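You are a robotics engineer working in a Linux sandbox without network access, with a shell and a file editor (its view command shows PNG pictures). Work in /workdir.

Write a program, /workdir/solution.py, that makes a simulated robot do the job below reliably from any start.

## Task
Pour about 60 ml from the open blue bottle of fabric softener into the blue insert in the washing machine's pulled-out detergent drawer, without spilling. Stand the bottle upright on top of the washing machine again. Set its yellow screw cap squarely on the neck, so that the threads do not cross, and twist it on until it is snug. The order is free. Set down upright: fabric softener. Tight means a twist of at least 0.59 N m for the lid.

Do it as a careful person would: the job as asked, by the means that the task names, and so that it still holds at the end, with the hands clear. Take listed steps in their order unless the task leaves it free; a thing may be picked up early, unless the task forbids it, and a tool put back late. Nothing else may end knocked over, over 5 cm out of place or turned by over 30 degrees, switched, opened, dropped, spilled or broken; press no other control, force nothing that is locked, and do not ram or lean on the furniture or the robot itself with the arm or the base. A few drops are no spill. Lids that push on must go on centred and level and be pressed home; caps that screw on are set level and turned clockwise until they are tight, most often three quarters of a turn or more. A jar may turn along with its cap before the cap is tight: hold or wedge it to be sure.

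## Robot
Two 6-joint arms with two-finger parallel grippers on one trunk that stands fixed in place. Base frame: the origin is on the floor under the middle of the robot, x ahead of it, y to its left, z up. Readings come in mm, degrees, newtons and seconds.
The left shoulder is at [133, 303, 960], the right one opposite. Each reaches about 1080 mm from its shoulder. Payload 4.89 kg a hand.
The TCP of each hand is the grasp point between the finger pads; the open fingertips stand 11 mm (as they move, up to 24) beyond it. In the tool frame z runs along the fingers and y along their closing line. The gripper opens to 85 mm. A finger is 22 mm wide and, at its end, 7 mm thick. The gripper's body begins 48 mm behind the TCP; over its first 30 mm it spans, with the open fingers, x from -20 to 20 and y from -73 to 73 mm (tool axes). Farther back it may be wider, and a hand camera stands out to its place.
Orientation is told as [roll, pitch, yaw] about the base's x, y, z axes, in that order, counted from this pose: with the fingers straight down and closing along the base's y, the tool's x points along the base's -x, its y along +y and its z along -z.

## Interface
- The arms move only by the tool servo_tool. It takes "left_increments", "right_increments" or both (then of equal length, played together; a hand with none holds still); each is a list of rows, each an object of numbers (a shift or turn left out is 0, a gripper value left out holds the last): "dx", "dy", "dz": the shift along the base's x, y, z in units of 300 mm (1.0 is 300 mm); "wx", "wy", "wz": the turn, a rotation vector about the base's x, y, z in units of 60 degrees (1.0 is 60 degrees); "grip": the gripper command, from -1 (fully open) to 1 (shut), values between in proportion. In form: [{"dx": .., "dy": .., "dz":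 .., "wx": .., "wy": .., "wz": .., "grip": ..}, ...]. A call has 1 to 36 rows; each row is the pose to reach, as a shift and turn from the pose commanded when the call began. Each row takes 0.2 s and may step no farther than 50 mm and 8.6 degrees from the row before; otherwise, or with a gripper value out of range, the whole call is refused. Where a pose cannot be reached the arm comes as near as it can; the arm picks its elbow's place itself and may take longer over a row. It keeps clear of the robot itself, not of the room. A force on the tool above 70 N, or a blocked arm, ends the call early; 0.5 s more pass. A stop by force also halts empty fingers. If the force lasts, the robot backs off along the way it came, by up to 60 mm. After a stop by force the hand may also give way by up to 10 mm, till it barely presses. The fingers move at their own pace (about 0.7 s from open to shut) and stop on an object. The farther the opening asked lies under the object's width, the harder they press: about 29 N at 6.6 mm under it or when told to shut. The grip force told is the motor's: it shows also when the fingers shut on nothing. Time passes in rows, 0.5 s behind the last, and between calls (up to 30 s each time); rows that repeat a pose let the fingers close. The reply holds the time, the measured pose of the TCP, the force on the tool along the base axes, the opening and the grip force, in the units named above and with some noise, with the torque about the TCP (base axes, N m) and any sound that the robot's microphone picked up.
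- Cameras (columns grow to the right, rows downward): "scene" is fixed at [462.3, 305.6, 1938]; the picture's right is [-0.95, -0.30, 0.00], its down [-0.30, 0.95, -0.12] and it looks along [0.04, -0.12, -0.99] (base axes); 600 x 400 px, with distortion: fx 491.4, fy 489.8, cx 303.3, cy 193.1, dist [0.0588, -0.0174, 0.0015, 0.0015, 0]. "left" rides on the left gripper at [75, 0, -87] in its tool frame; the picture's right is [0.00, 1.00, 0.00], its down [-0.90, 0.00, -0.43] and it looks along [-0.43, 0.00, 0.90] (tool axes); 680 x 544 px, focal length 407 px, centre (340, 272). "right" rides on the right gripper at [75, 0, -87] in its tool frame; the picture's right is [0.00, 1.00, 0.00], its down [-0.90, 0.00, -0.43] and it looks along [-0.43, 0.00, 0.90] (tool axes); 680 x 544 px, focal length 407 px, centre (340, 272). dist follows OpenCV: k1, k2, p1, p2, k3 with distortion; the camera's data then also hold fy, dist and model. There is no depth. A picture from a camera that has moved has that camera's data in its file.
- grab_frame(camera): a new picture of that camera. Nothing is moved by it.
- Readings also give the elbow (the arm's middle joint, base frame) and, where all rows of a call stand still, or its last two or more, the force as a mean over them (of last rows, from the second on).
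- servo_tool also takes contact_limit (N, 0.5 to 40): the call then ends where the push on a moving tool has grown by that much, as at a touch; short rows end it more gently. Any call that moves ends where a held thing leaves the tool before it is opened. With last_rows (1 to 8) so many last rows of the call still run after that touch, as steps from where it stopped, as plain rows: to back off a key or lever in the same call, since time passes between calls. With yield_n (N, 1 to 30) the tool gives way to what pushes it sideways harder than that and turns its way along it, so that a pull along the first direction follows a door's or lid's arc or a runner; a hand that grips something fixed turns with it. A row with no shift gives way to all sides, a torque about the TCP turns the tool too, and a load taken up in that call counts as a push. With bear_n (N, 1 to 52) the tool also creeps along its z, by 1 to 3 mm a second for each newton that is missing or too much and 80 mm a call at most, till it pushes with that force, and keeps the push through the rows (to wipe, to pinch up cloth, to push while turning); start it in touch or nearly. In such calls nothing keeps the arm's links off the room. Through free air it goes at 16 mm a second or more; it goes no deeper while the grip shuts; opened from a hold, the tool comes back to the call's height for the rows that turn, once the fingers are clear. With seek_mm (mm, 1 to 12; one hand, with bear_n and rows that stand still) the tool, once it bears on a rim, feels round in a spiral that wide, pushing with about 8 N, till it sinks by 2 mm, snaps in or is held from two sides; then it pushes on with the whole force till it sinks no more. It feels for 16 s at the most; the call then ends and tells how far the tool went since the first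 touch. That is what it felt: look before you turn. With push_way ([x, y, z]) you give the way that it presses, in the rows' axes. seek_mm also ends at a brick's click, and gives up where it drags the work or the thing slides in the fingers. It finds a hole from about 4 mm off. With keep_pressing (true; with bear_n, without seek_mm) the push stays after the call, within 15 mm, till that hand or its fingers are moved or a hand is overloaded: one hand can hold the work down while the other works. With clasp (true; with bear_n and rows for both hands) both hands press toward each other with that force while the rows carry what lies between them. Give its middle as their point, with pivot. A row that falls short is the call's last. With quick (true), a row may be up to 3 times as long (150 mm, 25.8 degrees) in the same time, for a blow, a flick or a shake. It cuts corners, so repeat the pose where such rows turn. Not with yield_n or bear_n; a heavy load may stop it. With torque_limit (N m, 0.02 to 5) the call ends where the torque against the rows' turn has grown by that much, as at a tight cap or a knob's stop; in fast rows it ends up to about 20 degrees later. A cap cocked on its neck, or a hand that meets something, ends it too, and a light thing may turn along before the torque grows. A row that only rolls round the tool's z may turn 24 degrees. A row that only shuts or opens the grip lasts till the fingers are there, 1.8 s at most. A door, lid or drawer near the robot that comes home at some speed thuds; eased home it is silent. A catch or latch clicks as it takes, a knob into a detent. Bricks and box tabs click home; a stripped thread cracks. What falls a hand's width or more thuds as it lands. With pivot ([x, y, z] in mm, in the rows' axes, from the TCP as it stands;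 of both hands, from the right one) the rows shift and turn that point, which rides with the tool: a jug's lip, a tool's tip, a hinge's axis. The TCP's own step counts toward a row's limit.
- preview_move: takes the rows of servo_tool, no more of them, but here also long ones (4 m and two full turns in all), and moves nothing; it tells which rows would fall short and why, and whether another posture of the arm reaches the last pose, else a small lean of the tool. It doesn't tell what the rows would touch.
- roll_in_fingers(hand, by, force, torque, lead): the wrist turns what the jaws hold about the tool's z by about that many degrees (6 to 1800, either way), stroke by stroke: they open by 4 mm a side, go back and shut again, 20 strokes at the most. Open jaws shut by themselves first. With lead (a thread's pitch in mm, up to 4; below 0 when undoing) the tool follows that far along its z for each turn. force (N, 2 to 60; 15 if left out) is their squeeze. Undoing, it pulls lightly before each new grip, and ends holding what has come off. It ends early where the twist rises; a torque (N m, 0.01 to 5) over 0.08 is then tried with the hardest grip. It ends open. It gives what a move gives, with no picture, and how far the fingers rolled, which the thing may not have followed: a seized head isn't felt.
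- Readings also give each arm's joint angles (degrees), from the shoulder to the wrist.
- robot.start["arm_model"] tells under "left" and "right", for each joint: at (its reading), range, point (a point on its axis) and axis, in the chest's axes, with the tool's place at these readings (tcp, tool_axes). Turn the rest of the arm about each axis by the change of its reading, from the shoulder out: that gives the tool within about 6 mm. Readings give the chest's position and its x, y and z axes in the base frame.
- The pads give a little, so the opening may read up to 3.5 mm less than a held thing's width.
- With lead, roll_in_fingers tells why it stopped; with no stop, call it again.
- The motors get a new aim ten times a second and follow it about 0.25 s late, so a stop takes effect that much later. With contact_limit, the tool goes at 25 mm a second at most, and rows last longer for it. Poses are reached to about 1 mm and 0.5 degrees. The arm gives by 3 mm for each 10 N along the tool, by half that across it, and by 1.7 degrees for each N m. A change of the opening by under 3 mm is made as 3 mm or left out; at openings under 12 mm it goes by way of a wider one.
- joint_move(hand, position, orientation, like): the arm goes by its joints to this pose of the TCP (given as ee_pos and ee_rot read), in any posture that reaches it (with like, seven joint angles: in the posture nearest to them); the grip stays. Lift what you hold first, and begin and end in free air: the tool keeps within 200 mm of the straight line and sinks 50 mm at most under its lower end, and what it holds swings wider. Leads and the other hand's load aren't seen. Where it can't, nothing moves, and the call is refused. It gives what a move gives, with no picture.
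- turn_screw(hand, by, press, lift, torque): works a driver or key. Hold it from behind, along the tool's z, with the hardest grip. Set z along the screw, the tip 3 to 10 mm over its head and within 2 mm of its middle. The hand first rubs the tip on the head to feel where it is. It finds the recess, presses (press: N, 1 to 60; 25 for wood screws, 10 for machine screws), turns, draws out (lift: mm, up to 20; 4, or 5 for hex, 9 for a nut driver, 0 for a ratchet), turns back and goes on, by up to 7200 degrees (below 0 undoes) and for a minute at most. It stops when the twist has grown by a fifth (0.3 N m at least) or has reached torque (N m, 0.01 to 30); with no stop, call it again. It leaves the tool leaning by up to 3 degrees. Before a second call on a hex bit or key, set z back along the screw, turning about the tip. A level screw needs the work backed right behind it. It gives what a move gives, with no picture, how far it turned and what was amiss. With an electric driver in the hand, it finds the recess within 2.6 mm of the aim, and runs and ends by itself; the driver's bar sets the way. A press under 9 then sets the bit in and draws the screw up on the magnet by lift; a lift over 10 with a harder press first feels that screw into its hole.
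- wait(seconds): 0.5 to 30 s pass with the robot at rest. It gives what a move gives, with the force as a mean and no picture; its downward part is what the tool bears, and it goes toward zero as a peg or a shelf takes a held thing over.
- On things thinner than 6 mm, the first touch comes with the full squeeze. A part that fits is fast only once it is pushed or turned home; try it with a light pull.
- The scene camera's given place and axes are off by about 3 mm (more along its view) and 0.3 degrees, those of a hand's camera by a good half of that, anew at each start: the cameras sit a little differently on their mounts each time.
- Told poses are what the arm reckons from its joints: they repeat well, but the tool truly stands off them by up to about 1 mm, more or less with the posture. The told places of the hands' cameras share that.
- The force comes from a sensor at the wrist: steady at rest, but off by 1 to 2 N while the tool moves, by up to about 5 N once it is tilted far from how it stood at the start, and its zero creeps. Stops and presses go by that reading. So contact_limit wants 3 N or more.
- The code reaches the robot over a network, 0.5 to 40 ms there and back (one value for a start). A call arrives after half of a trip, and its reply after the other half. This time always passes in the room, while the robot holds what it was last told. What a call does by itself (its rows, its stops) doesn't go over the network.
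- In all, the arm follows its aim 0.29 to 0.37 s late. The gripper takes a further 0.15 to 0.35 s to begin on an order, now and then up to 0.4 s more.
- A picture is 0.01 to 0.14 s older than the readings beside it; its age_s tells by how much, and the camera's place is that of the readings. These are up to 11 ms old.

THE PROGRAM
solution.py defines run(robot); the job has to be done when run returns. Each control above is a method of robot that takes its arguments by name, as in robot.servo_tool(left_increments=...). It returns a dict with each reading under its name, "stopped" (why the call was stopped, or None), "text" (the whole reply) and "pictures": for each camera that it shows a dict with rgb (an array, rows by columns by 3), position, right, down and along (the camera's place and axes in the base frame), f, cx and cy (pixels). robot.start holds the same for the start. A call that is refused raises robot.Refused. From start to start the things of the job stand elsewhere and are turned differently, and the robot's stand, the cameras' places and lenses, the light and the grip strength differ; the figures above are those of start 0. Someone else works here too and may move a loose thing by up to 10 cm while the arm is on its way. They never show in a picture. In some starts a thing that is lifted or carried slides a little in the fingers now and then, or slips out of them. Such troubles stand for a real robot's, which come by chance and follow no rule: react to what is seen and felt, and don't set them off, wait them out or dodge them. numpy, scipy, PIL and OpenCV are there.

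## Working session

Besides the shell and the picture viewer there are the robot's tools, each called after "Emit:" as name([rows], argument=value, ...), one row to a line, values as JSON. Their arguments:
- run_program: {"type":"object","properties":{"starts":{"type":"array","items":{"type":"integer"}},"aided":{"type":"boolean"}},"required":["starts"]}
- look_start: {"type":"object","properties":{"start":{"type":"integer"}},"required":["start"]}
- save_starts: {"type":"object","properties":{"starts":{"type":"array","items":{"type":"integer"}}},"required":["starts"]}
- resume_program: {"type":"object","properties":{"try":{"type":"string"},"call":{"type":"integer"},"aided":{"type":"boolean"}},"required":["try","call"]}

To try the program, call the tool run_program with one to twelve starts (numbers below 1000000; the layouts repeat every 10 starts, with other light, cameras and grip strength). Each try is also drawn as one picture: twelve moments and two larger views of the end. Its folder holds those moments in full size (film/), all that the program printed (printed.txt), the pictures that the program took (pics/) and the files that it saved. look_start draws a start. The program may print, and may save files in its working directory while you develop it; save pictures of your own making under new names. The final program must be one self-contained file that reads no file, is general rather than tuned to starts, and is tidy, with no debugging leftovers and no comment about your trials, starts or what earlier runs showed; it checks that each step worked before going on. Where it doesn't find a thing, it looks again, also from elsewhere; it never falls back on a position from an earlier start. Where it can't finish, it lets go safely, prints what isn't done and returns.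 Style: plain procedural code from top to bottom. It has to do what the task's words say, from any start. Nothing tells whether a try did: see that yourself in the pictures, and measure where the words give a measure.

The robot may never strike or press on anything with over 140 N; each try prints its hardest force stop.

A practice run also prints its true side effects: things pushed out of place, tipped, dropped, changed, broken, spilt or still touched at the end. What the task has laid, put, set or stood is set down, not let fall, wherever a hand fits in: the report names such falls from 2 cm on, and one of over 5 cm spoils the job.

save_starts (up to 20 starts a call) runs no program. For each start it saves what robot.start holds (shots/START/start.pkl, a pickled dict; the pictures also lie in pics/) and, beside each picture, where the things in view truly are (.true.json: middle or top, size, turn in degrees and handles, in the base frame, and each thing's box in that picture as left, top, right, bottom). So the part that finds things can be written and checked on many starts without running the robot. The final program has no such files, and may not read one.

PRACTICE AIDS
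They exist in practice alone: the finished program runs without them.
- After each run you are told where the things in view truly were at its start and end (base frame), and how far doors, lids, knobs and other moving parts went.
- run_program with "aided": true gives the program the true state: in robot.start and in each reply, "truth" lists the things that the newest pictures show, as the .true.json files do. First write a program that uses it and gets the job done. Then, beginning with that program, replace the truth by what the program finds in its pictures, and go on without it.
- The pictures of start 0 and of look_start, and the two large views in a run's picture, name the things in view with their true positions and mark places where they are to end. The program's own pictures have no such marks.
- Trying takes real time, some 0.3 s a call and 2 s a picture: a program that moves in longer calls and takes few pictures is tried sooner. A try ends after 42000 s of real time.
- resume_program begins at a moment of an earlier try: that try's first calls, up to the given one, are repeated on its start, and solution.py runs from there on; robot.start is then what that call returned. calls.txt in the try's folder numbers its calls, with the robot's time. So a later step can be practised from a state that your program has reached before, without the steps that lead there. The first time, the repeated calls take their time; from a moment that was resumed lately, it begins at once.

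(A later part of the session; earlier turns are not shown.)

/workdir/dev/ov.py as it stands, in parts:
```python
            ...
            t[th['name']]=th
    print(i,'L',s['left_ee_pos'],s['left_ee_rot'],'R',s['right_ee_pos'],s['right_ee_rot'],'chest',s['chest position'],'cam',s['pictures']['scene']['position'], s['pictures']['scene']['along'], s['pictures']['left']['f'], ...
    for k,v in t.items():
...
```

View /workdir/dev/ov_scene.png

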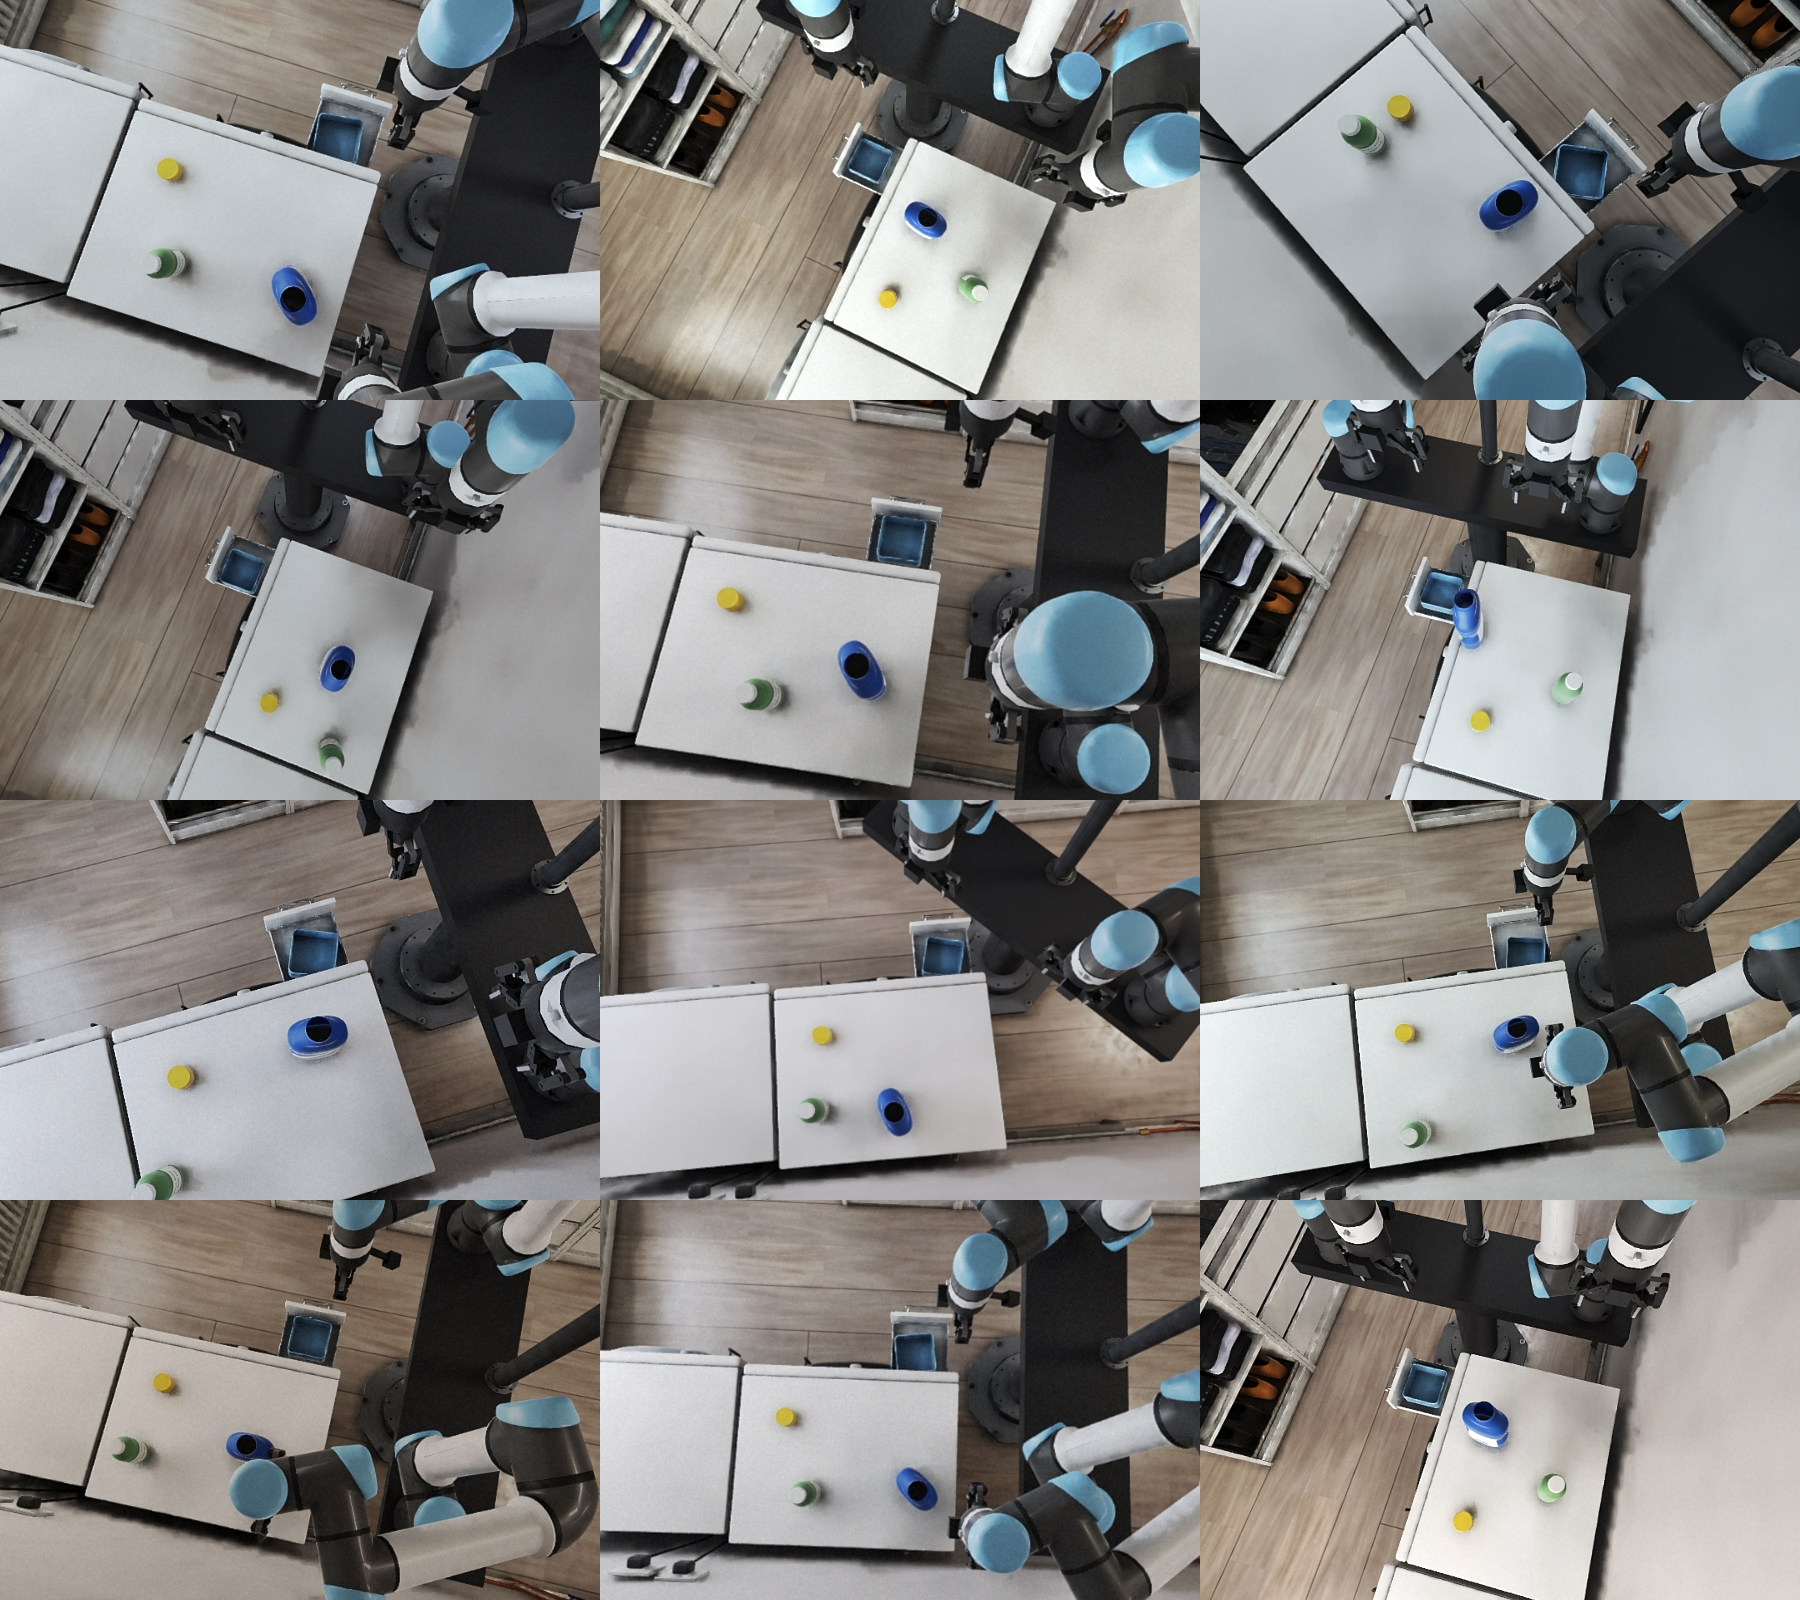

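View /workdir/dev/ov_left.png

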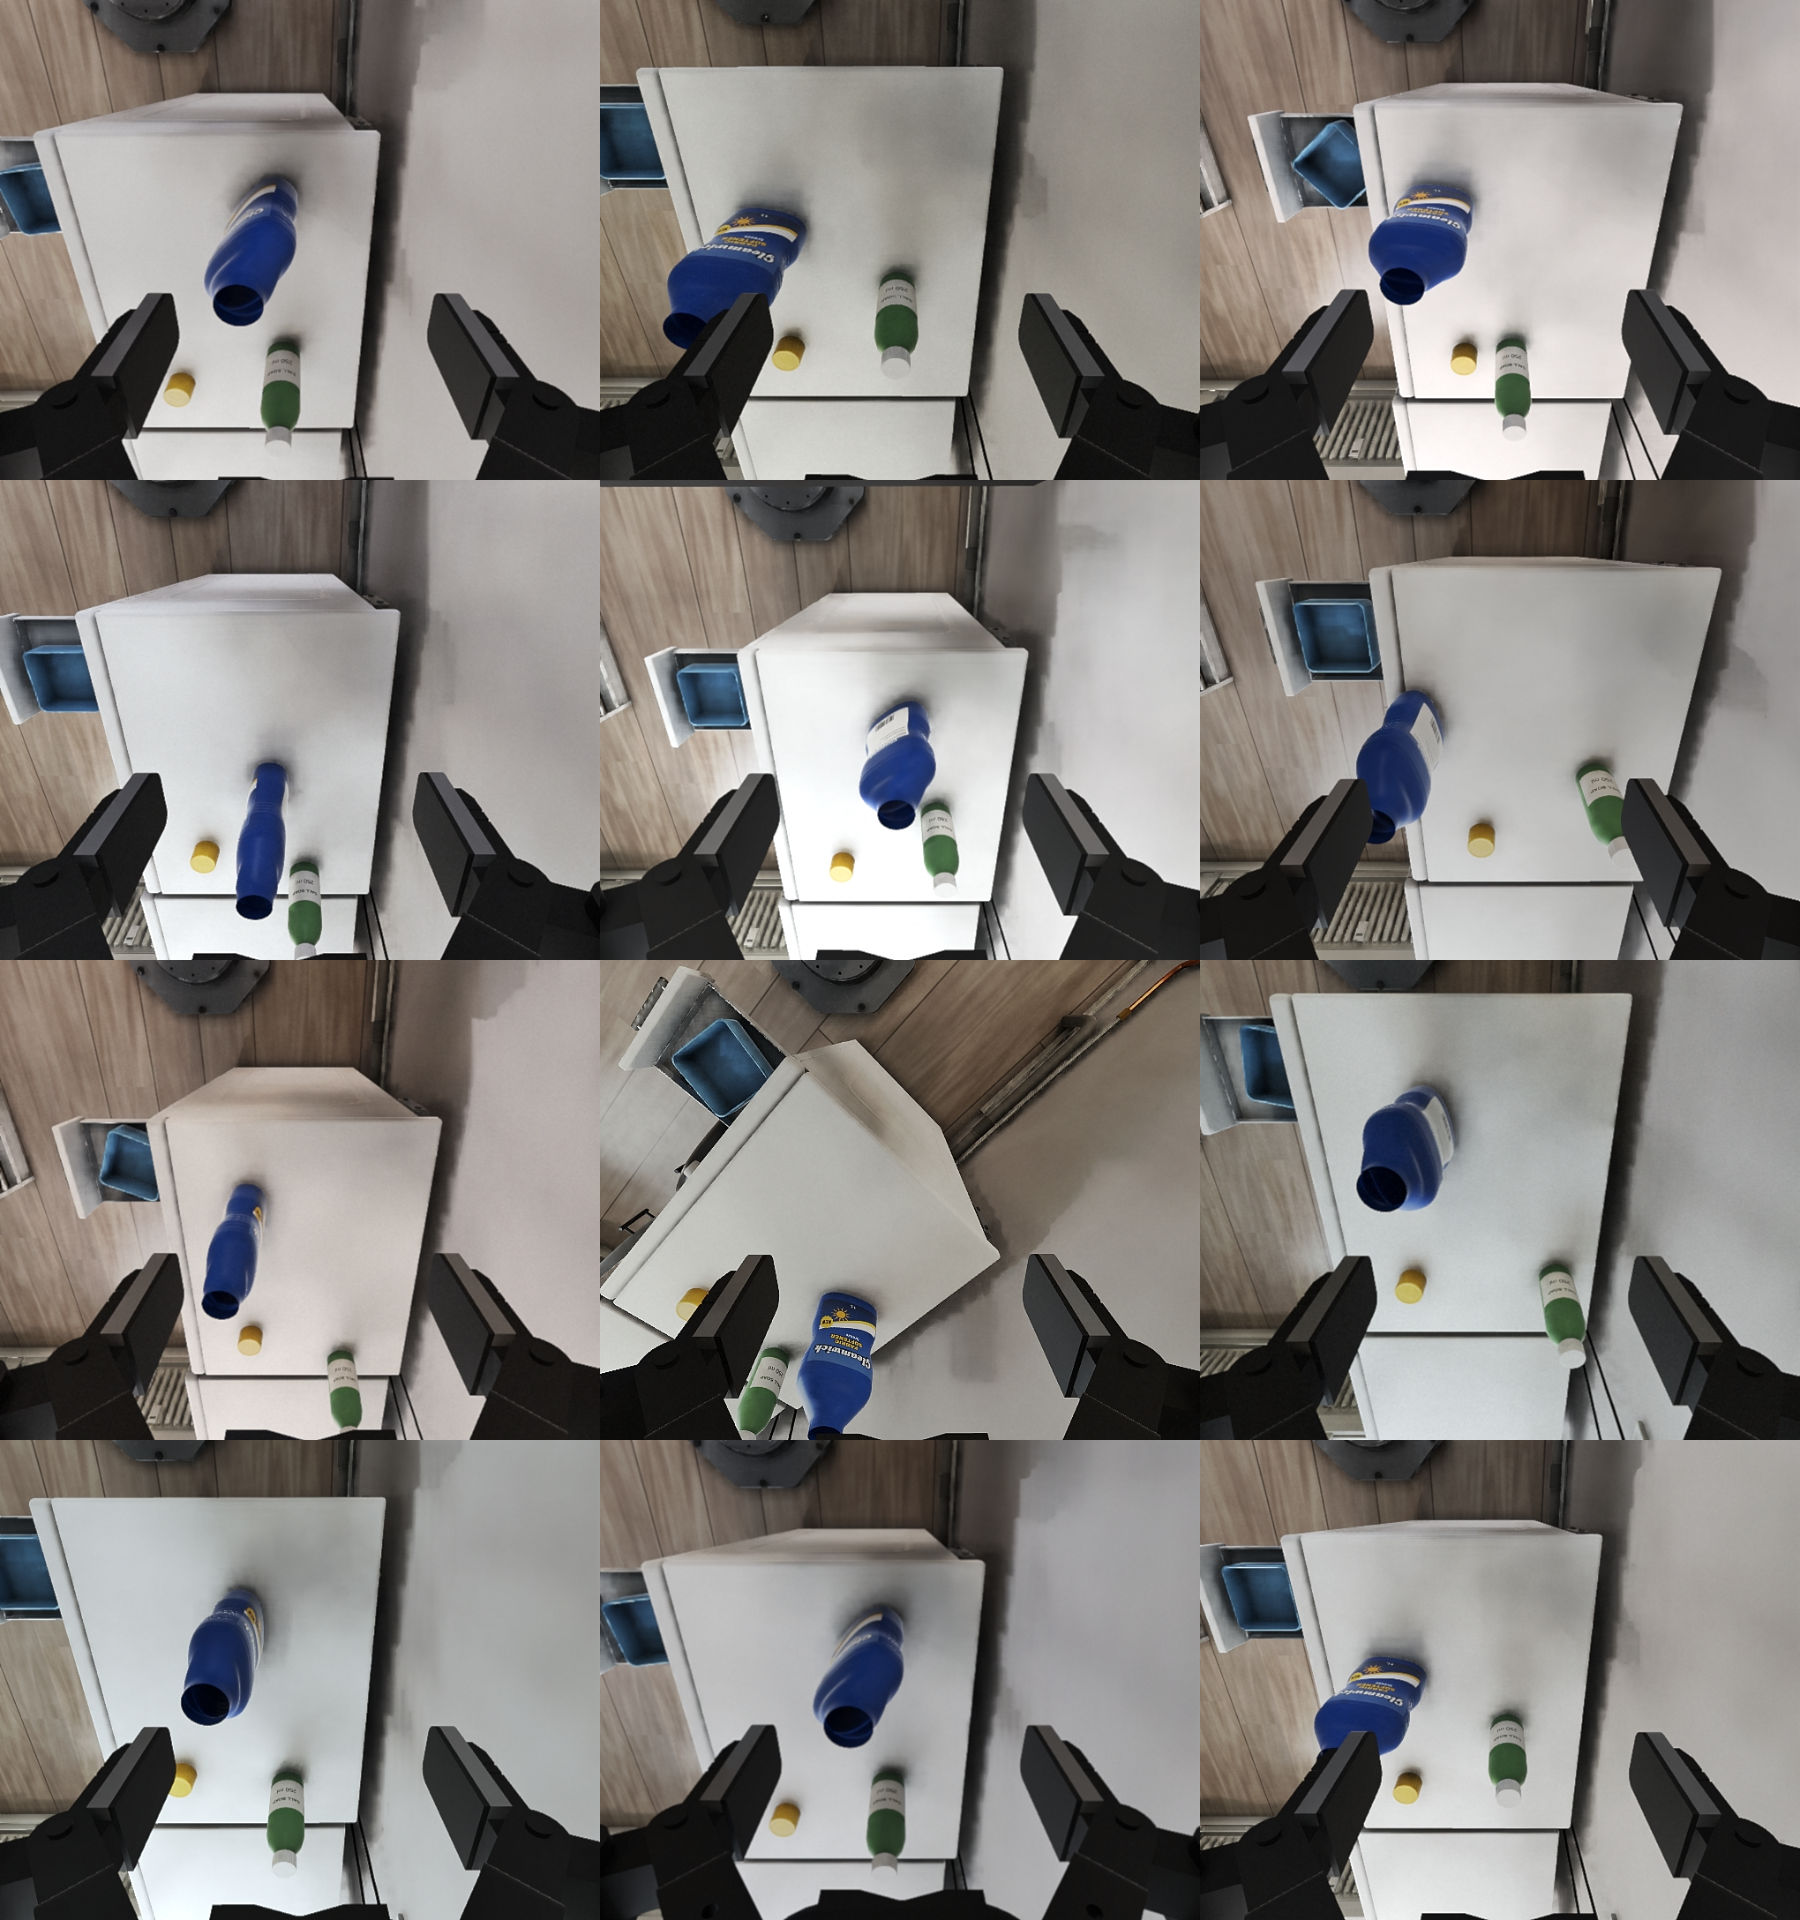

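View /workdir/dev/ov_right.png

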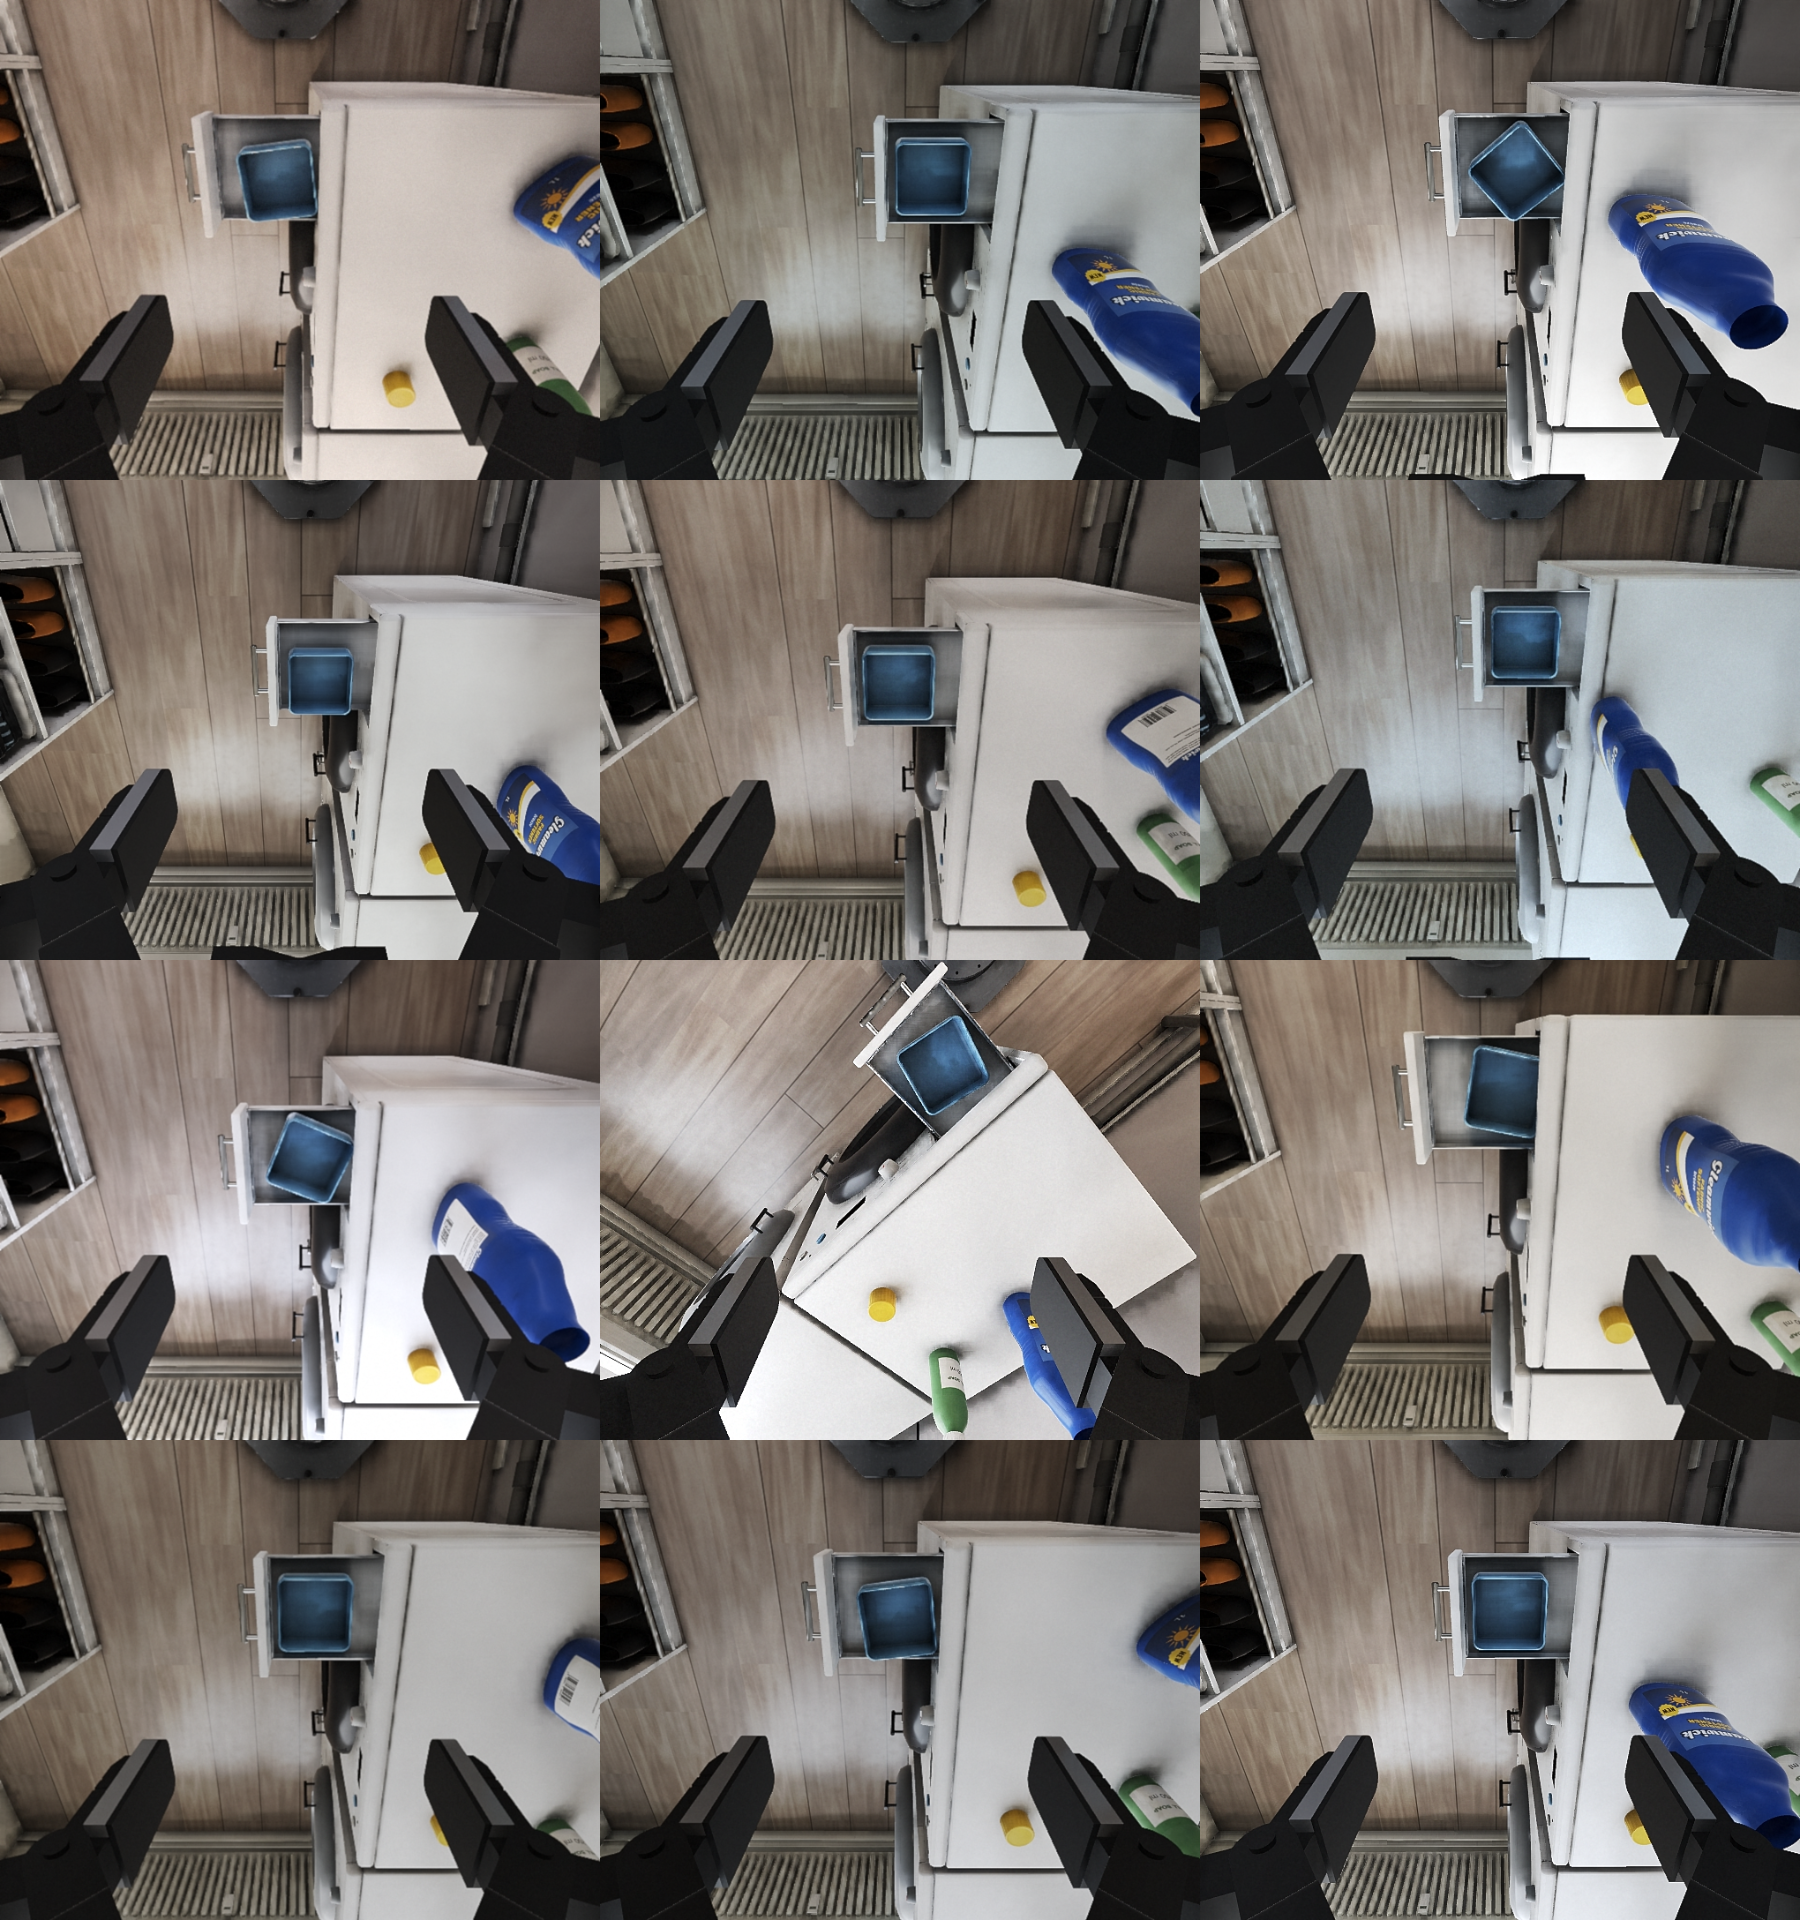

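```bash
cd /workdir; cat > dev/lib0.py <<'E'
import numpy as np, cv2, pickle, json
from scipy.spatial.transform import Rotation as Rot
np.set_printoptions(precision=2, suppress=True, linewidth=200)
R0 = np.diag([-1., 1., -1.])
def unit(v):
    v = np.asarray(v, float); return v / np.linalg.norm(v)
def rot(axis, deg):
    return Rot.from_rotvec(unit(axis) * np.radians(deg)).as_matrix()
def pose_of(r, hand):
    return np.array(r[hand + '_ee_pos'], float), Rot.from_euler('xyz', r[hand + '_ee_rot'], degrees=True).as_matrix() @ R0
def frame(z, xhint):
    z = unit(z); x = np.asarray(xhint, float); x = unit(x - z * (x @ z)); return np.column_stack([x, np.cross(z, x), z])
def rv(R): return Rot.from_matrix(R).as_rotvec()
class Arm:
    def __init__(s, start, hand):
        m = start['arm_model'][hand]; k = [0, 1, 3, 4, 5, 6]
        C = np.array(start['chest axes']).T; c = np.array(start['chest position'])
        s.at = np.array(m['at'])[k]; s.ax = np.array([unit(C @ m['axis'][i]) for i in k]); s.pt = np.array(m['point'])[k] @ C.T + c
        s.rng = np.array(m['range'])[k]; s.tcp = C @ m['tcp'] + c
        s.R = Rot.from_matrix(C @ np.array(m['tool_axes']).T).as_matrix()
    def fk(s, q):
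        R = np.eye(3); t = np.zeros(3); P = []; A = []
        for i in range(6):
            P.append(R @ s.pt[i] + t); A.append(R @ s.ax[i])
            Ri = cv2.Rodrigues(s.ax[i] * np.radians(q[i] - s.at[i]))[0]
            t = t + R @ (s.pt[i] - Ri @ s.pt[i]); R = R @ Ri
        return R @ s.tcp + t, R @ s.R, np.array(P), np.array(A)
    def ik(s, p, R, q, n=30):
        q = np.array(q, float)
        for _ in range(n):
            pp, RR, P, A = s.fk(q)
            e = np.r_[(p - pp) / 300, cv2.Rodrigues(R @ RR.T)[0].ravel()]
            if np.abs(e).max() < 1e-3: return q, True
            J = np.vstack([np.cross(A, pp - P).T / 300, A.T])
            d = J.T @ np.linalg.solve(J @ J.T + 1e-4 * np.eye(6), e)
            d *= min(1, 0.3 / np.abs(d).max())
            q = np.clip(q + np.degrees(d), s.rng[:, 0], s.rng[:, 1])
        return q, False
def q_of(r, hand): return np.array(r[hand + '_joint angles'])[[0, 1, 3, 4, 5, 6]]
def interp(p0, Ra, p1, Rb, step=40., turn=7.):
    w = rv(Rb @ Ra.T); n = int(max(1, np.ceil(np.linalg.norm(p1 - p0) / step), np.ceil(np.degrees(np.linalg.norm(w)) / turn)))
    return [(p0 + (p1 - p0) * k / n, Rot.from_rotvec(w * k / n).as_matrix() @ Ra) for k in range(1, n + 1)]
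S = {}
def init(robot):
    S['robot'] = robot; S['r'] = robot.start
    for h in ('left', 'right'): S[h] = pose_of(robot.start, h)
def row(p0, Ra, p, R, grip=None):
    d = (p - p0) / 300; w = np.degrees(rv(R @ Ra.T)) / 60
    o = dict(dx=d[0], dy=d[1], dz=d[2], wx=w[0], wy=w[1], wz=w[2])
    if grip is not None: o['grip'] = grip
    return {k: float(v) for k, v in o.items()}
def play(hand, poses, grip=None, **kw):
    for i in range(0, len(poses), 36):
        ch = poses[i:i + 36]
        r = S['robot'].servo_tool(**{hand + '_increments': [row(*S[hand], p, R, grip) for p, R in ch]}, **kw)
        S['r'] = r
        if r['stopped']:
            print('STOP', r['text']); S[hand] = pose_of(r, hand); return r
        S[hand] = ch[-1]
    return r
def move(hand, p, R=None, step=40., turn=7., grip=None, **kw):
    R = S[hand][1] if R is None else R
    return play(hand, interp(*S[hand], np.array(p, float), R, step, turn), grip, **kw)
def gripto(hand, g):
    return play(hand, [S[hand]], g)
def truth(r, name):
    for t in r.get('truth', []):
        if t['name'] == name: return t
def project(cam, P):
    d = np.asarray(P, float) - cam['position']
    z = d @ cam['along']; x = d @ cam['right'] / z; y = d @ cam['down'] / z
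    if 'dist' in cam:
        k1, k2, p1, p2, k3 = cam['dist']; r2 = x * x + y * y; g = 1 + k1 * r2 + k2 * r2 ** 2 + k3 * r2 ** 3
        x, y = x * g + 2 * p1 * x * y + p2 * (r2 + 2 * x * x), y * g + p1 * (r2 + 2 * y * y) + 2 * p2 * x * y
    return np.stack([cam['cx'] + cam['f'] * x, cam['cy'] + cam.get('fy', cam['f']) * y], -1)
def rays(cam, uv):
    uv = np.asarray(uv, float).reshape(-1, 2)
    K = np.array([[cam['f'], 0, cam['cx']], [0, cam.get('fy', cam['f']), cam['cy']], [0, 0, 1]])
    n = cv2.undistortPoints(uv[:, None], K, np.array(cam.get('dist', np.zeros(5)), float))[:, 0]
    return n[:, :1] * cam['right'] + n[:, 1:] * cam['down'] + cam['along']
def on_plane(cam, uv, z):
    d = rays(cam, uv); return cam['position'] + d * ((z - cam['position'][2]) / d[:, 2:])
def look_pose(campos, target, up=(0, 0, 1)):
    a = unit(np.array(target, float) - campos); up = np.array(up, float); d = -unit(up - a * (up @ a)); r = np.cross(d, a)
    Ct = np.column_stack([[0, 1, 0], unit([-0.903, 0, -0.43]), unit([-0.43, 0, 0.903])])
    R = np.column_stack([r, d, a]) @ Ct.T
    return np.array(campos, float) - R @ [75, 0, -87], R
E
cat > dev/t1.py <<'E'
import sys; sys.path.insert(0,'dev')
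from lib0 import *
s=pickle.load(open('shots/0/start.pkl','rb'))
for h in ('left','right'):
    a=Arm(s,h); print(h,a.pt,a.ax,a.at,sep='\n')
a=Arm(s,'right')
def follow(a,q,poses):
    for p,R in poses:
        q,ok=a.ik(p,R,q)
        if not ok: return q,False
    return q,True
p0,Ra=pose_of(s,'right')
# horizontal tool, pointing at azimuth az, camera up or down
for up in (1,-1):
  for az in (0,30,45,60,90,120):
    for pitch in (0,20):
        z=np.array([np.cos(np.radians(az))*np.cos(np.radians(pitch)),np.sin(np.radians(az))*np.cos(np.radians(pitch)),-np.sin(np.radians(pitch))])
        R=frame(z,[0,0,up]); p=np.array([560,200,960.])
        sols=[]
        rng=np.random.default_rng(0)
        for k in range(25):
            q,ok=a.ik(p,R,rng.uniform(a.rng[:,0],a.rng[:,1]),80)
            if ok and not any(np.abs(q-x).max()<2 for x in sols): sols.append(q)
        print(up,az,pitch,[list(np.round(x).astype(int).tolist()) for x in sols])
E
python3 dev/t1.py
python3 - <<'E'
import sys; sys.path.insert(0,'/workdir/dev')
from lib0 import *
from PIL import Image
s=pickle.load(open('/workdir/shots/1/start.pkl','rb'))
ims=[]
for c in ('left','right','scene'):
  cam=s['pictures'][c]
  for z in (850,):
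    xs,ys=np.meshgrid(np.arange(250,1000),np.arange(-150,650))
    uv=project(cam,np.stack([xs,ys,0*xs+z],-1)).astype(np.float32)
    im=cv2.remap(cam['rgb'],uv[...,0],uv[...,1],cv2.INTER_LINEAR)
    for x in range(300,1000,100): cv2.line(im,(x-250,0),(x-250,800),(255,0,0),1); cv2.putText(im,str(x),(x-250,12),0,0.4,(255,0,0))
    for y in range(-100,650,100): cv2.line(im,(0,y+150),(750,y+150),(255,0,0),1); cv2.putText(im,str(y),(0,y+150),0,0.4,(255,0,0))
    ims.append(im)
Image.fromarray(np.hstack(ims)).save('/workdir/dev/a.png')
E
```

```text
left
[[  59.88  420.19  960.1 ]
 [ 132.46  302.77  960.1 ]
 [-109.04  307.52 1333.5 ]
 [ 194.9   495.46 1494.7 ]
 [ 261.68  387.45 1494.7 ]
 [ 346.89  440.13 1394.9 ]]
[[ 0.    0.   -1.  ]
 [-0.53  0.85  0.  ]
 [-0.53  0.85  0.  ]
 [ 0.53 -0.85  0.  ]
 [ 0.85  0.53  0.  ]
 [-0.   -0.    1.  ]]
[-31.74 -28.52  94.23  65.79  90.   -31.71]
right
[[  59.72 -419.81  960.1 ]
 [ -32.56 -317.29  960.1 ]
 [ 110.53 -364.62 1378.5 ]
 [ 394.58 -108.98 1466.  ]
 [ 309.6   -14.56 1466.  ]
 [ 383.91   52.32 1366.1 ]]
[[ 0.    0.    1.  ]
 [-0.67  0.74  0.  ]
 [-0.67  0.74  0.  ]
 [ 0.67 -0.74  0.  ]
 [-0.74 -0.67 -0.  ]
 [ 0.    0.   -1.  ]]
[42.01 10.12 66.97 77.12 89.99 42.01]
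1 0 0 [[56, 48, 71, 29, -146, 0]]
1 0 20 [[55, 51, 83, 192, 140, -154], [55, 52, 51, -19, -140, 26]]
1 30 0 [[46, 37, 92, 38, -106, 0]]
1 30 20 [[46, 45, 97, 212, 105, -174], [46, 37, 78, 4, -105, 6]]
1 45 0 [[40, 34, 96, 40, -85, 0]]
1 45 20 [[40, 34, 82, 6, -85, -2]]
1 60 0 [[33, 34, 95, 40, -63, 0]]
1 60 20 [[34, 43, 101, 212, 66, 171], [34, 35, 81, 4, -66, -9]]
1 90 0 [[25, 42, 81, 33, -25, 0]]
1 90 20 [[26, 45, 94, 189, 32, 145], [26, 48, 61, -21, -32, -35]]
1 120 0 [[23, 58, 50, 19, 7, 0]]
1 120 20 [[24, 44, 75, 104, 21, 73]]
-1 0 0 [[56, 65, 71, 226, 146, 0]]
-1 0 20 [[55, 51, 83, 192, 140, 26], [55, 52, 51, -19, -140, -154]]
-1 30 0 [[46, 57, 92, 238, 106, 0]]
-1 30 20 [[46, 45, 97, 212, 105, 6], [46, 37, 78, 4, -105, -174]]
-1 45 0 [[40, 55, 96, 241, 85, 0]]
-1 45 20 [[40, 44, 101, 214, 85, -2]]
-1 60 0 [[33, 55, 95, 241, 63, 0]]
-1 60 20 [[34, 43, 101, 212, 66, -9], [34, 35, 81, 4, -66, 171]]
-1 90 0 [[25, 61, 81, 232, 25, 0]]
-1 90 20 [[26, 45, 94, 189, 32, -35], [26, 48, 61, -21, -32, 145]]
-1 120 0 [[23, 74, 50, 214, -7, 0]]
-1 120 20 [[24, 44, 75, 104, 21, -107]]
```

View /workdir/dev/a.png

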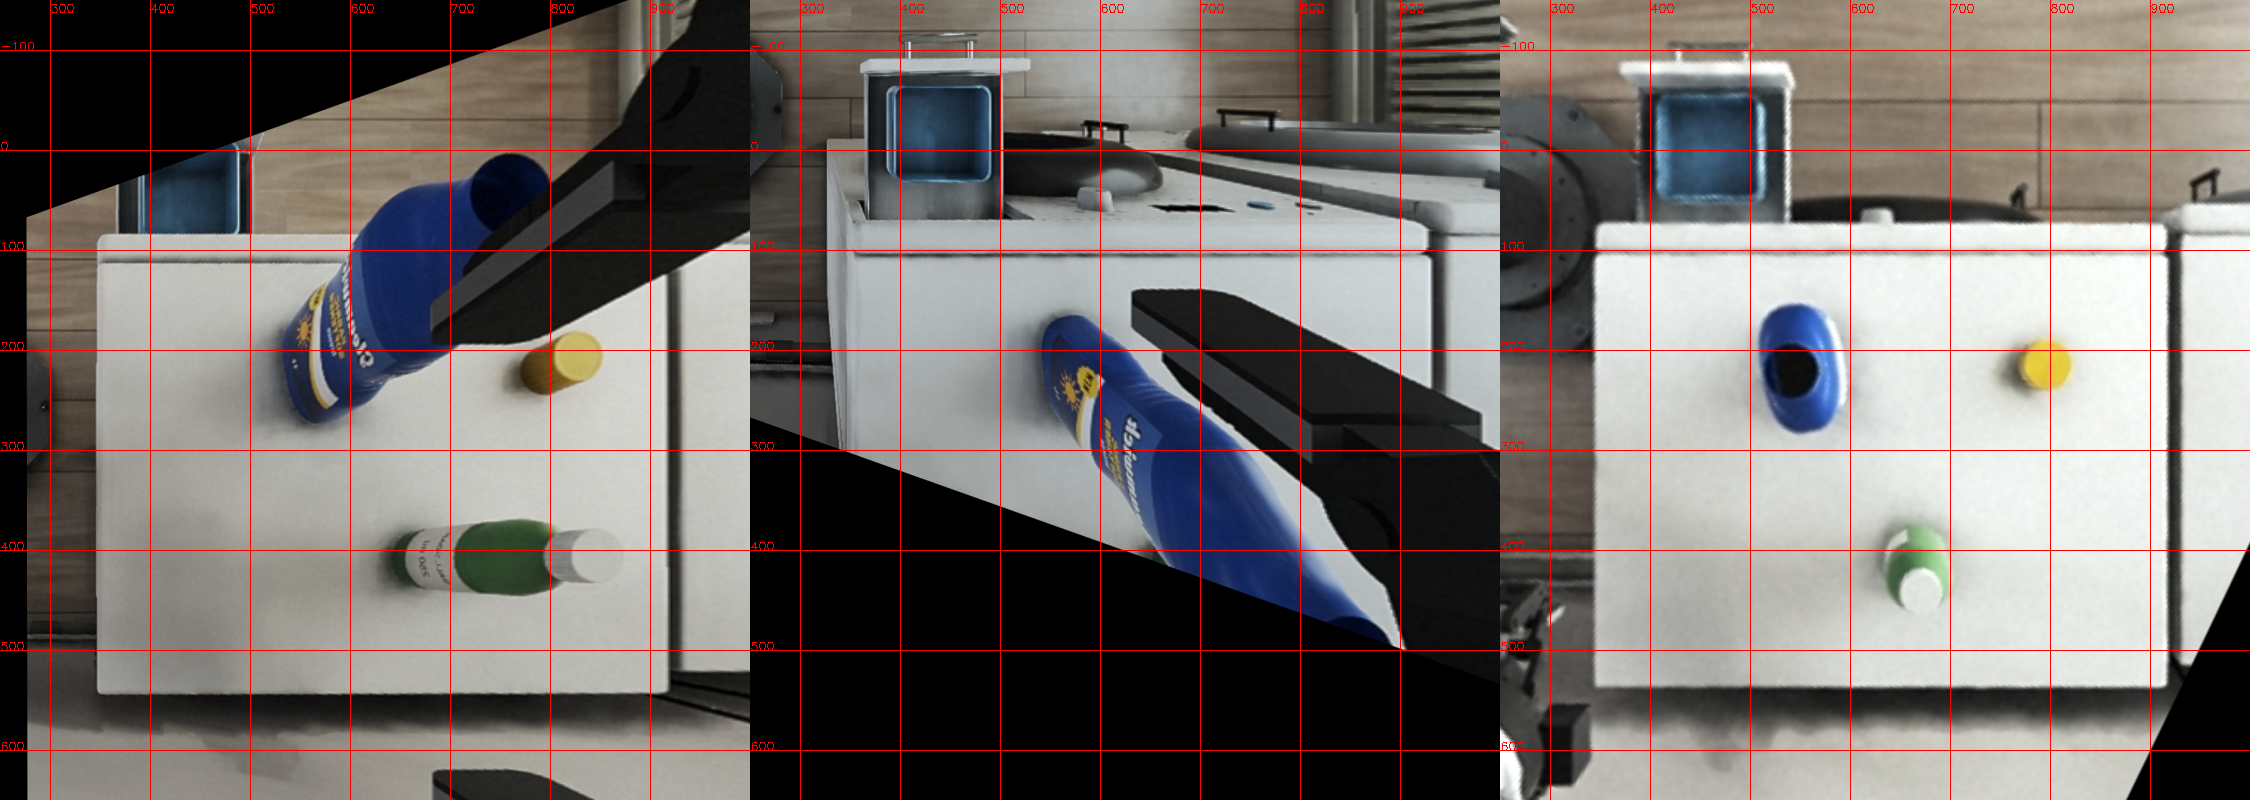

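```bash
cd /workdir; cat > dev/e1.py <<'E'
def eul(R): return Rot.from_matrix(R @ R0).as_euler('xyz', degrees=True).tolist()
def azdir(az, pitch=0): a, p = np.radians([az, pitch]); return np.array([np.cos(a) * np.cos(p), np.sin(a) * np.cos(p), -np.sin(p)])
def jmove(hand, p, R, like):
    r = S['robot'].joint_move(hand=hand, position=[float(v) for v in p], orientation=eul(R), like=like); S['r'] = r
    S[hand] = (np.array(p, float), R); return r
def show(tag, r):
    print('==', tag); print(r['text']); print('pics', list(r.get('pictures', {})), 'keys', [k for k in r if not k.startswith(('left', 'right'))]); print(r.get('truth'))
def run(robot):
    init(robot)
    show('start', robot.start)
    b = truth(robot.start, 'fabric softener'); c = np.array(b['centre'])
    az = 80
    R = frame(azdir(az), [0, 0, 1])
    show('jm', jmove('right', c - azdir(az) * 250 + [0, 0, 170], R, [30, 10, 0, 95, 40, -50, 0]))
    p, Rl = look_pose(c * [1, 1, 0] - azdir(az) * 300 + [0, 0, 1000], c * [1, 1, 0] + [0, 0, 930])
    show('look', move('right', c - azdir(az) * 230 + [0, 0, 0], frame(azdir(az, -10), [0, 0, 1])))
    show('grab', robot.grab_frame(camera='right'))
    show('look', move('right', c - azdir(az) * 230 + [0, 0, 60], frame(azdir(az, -15), [0, 0, 1])))
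    show('grab', robot.grab_frame(camera='right'))
    show('pre', move('right', c - azdir(az) * 120 + [0, 0, -20], R))
    show('wait', robot.wait(seconds=2))
    show('in', move('right', c + [0, 0, -20] - azdir(az) * 8, R, step=15, contact_limit=6))
    show('wait', robot.wait(seconds=2))
    show('grip', gripto('right', 1))
    show('wait', robot.wait(seconds=2))
    show('lift', move('right', S['right'][0] + [0, 0, 30], step=10))
    for k in range(4): show('wait', robot.wait(seconds=3))
    robot.grab_frame(camera='left'); robot.grab_frame(camera='scene'); robot.grab_frame(camera='right')
    show('down', move('right', S['right'][0] + [0, 0, -30], step=10))
    show('open', gripto('right', -1))
    show('pre', move('right', c - azdir(az) * 120 + [0, 0, -20], R))
E
cat dev/lib0.py dev/e1.py > solution.py
```

```text
(no output)
```

Emit:
run_program(starts=[1], aided=true)

```text
start 1: the program ran to its end; ended at 41 s after 22 calls; force stops 0; side effects: none; picture: runs/002_start1/film.png
truly, at the start (base frame, mm): fabric softener middle [568.0, 220.0, 981.0], turned -100.0 degrees; detergent insert middle [454.0, -8.0, 766.0], turned 0.0 degrees; washing machine top top [640.0, 310.0, 850.0], turned -90.0 degrees; gall soap bottle cap middle [672.0, 410.0, 1019.0], turned -90.0 degrees; gall soap bottle middle [672.0, 410.0, 938.0], turned -90.0 degrees
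truly, at the end (base frame, mm): fabric softener middle [569.0, 220.0, 981.0], turned -100.0 degrees; detergent insert middle [454.0, -8.0, 766.0], turned 0.0 degrees; washing machine top top [640.0, 310.0, 850.0], turned -90.0 degrees; washing machine programme dial middle [633.0, 68.0, 779.0], turned to 0.0 degrees (shut 0.0, open 300.0); washing machine detergent drawer middle [454.0, -33.0, 763.0], slid to 170.0 (shut 0.0, open 170.0); lid middle [800.0, 220.0, 868.0], turned -90.0 degrees; gall soap bottle middle [672.0, 410.0, 938.0], turned -90.0 degrees; gall soap bottle cap middle [672.0, 410.0, 1019.0], turned -90.0 degrees
truly, parts that move: washing machine detergent drawer slides from 0 (shut) to 170 (open) mm: 170 at the start, 170 to 170 on the way, 170 at the end; washing machine programme dial turns from 0 (shut) to 300 (open) degrees: 0 at the start, 0 to 0 on the way, 0 at the end; washing machine start key slides from 0 (shut) to 2 (open) mm: -0 at the start, -0 to -0 on the way, -0 at the end; washing machine power key slides from 0 (shut) to 2 (open) mm: -0 at the start, -0 to -0 on the way, -0 at the end
779.0], 'now': 0.0, 'shut_open': [0.0, 300.0]}, {'name': 'lid', 'centre': [800.0, 220.0, 868.0], 'size': [50.0, 50.0, 36.0], 'yaw': -90.0, 'tilt': 0, 'foot_top_z': [850.0, 886.0]}, {'name': 'washing machine detergent drawer', 'centre': [454.0, -33.0, 763.0], 'handles': [[454.0, -117.0, 775.0]], 'moves': 'slides', 'axis': [0.0, -1.0, 0.0], 'now': 170.0, 'shut_open': [0.0, 170.0]}]
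== pre
time_s: 41.4
left_ee_pos: [424.7, 414.3, 1259.2]
left_ee_rot: [0.0, 0.0, 0.0]
left_contact_force: [0.1, -0.6, 0.6]
left_torque: [0.07, 0.01, 0.0]
left_finger_gap: 85.0
left_grasp_force: 0.0
left_joint angles: [-20.6, -17.6, 0.0, 87.3, 69.7, 90.0, -20.7]
left_elbow: [-58.0, 368.0, 1365.0]
right_ee_pos: [547.3, 101.9, 961.3]
right_ee_rot: [-71.5, 90.0, -171.7]
right_contact_force: [-0.2, 1.4, 0.4]
right_torque: [-0.11, -0.04, -0.11]
right_finger_gap: 85.0
right_grasp_force: 0.1
right_joint angles: [17.8, 31.1, 0.0, 101.0, 42.0, -28.0, 0.0]
right_elbow: [267.0, -346.0, 1324.0]
right joints allow a turn about the tool's z of: [170.0, -170.0]
chest position: [0.0, 0.1, 960.1]
chest axes: [[1.0, -0.0001, 0.0], [0.0001, 1.0, 0.0001], [0.0, -0.0001, 1.0]]
pics [] keys ['stopped', 'text', 'time_s', 'chest position', 'chest axes', 'truth', 'pictures']
[{'name': 'fabric softener', 'centre': [569.0, 220.0, 981.0], 'size': [112.0, 66.0, 263.0], 'yaw': -100.0, 'tilt': 0, 'foot_top_z': [850.0, 1113.0]}, {'name': 'detergent insert', 'centre': [454.0, -8.0, 766.0], 'size': [110.0, 110.0, 50.0], 'yaw': 0.0, 'tilt': 0, 'foot_top_z': [741.0, 791.0]}, {'name': 'washing machine top', 'top': [640.0, 310.0, 850.0], 'size': [360.0, 520.0], 'yaw': -90.0}, {'name': 'washing machine programme dial', 'centre': [633.0, 68.0, 779.0], 'handles': [[633.0, 66.0, 779.0]], 'moves': 'turns', 'axis': [0.0, 1.0, 0.0], 'pivot': [633.0, 80.0, 779.0], 'now': 0.0, 'shut_open': [0.0, 300.0]}, {'name': 'washing machine detergent drawer', 'centre': [454.0, -33.0, 763.0], 'handles': [[454.0, -117.0, 775.0]], 'moves': 'slides', 'axis': [0.0, -1.0, 0.0], 'now': 170.0, 'shut_open': [0.0, 170.0]}, {'name': 'lid', 'centre': [800.0, 220.0, 868.0], 'size': [50.0, 50.0, 36.0], 'yaw': -90.0, 'tilt': 0, 'foot_top_z': [850.0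, 886.0]}, {'name': 'gall soap bottle', 'centre': [672.0, 410.0, 938.0], 'size': [60.0, 60.0, 176.0], 'yaw': -90.0, 'tilt': 0, 'foot_top_z': [850.0, 1026.0]}, {'name': 'gall soap bottle cap', 'centre': [672.0, 410.0, 1019.0], 'size': [35.0, 35.0, 20.0], 'yaw': -90.0, 'tilt': 0, 'foot_top_z': [1009.0, 1029.0]}]
```

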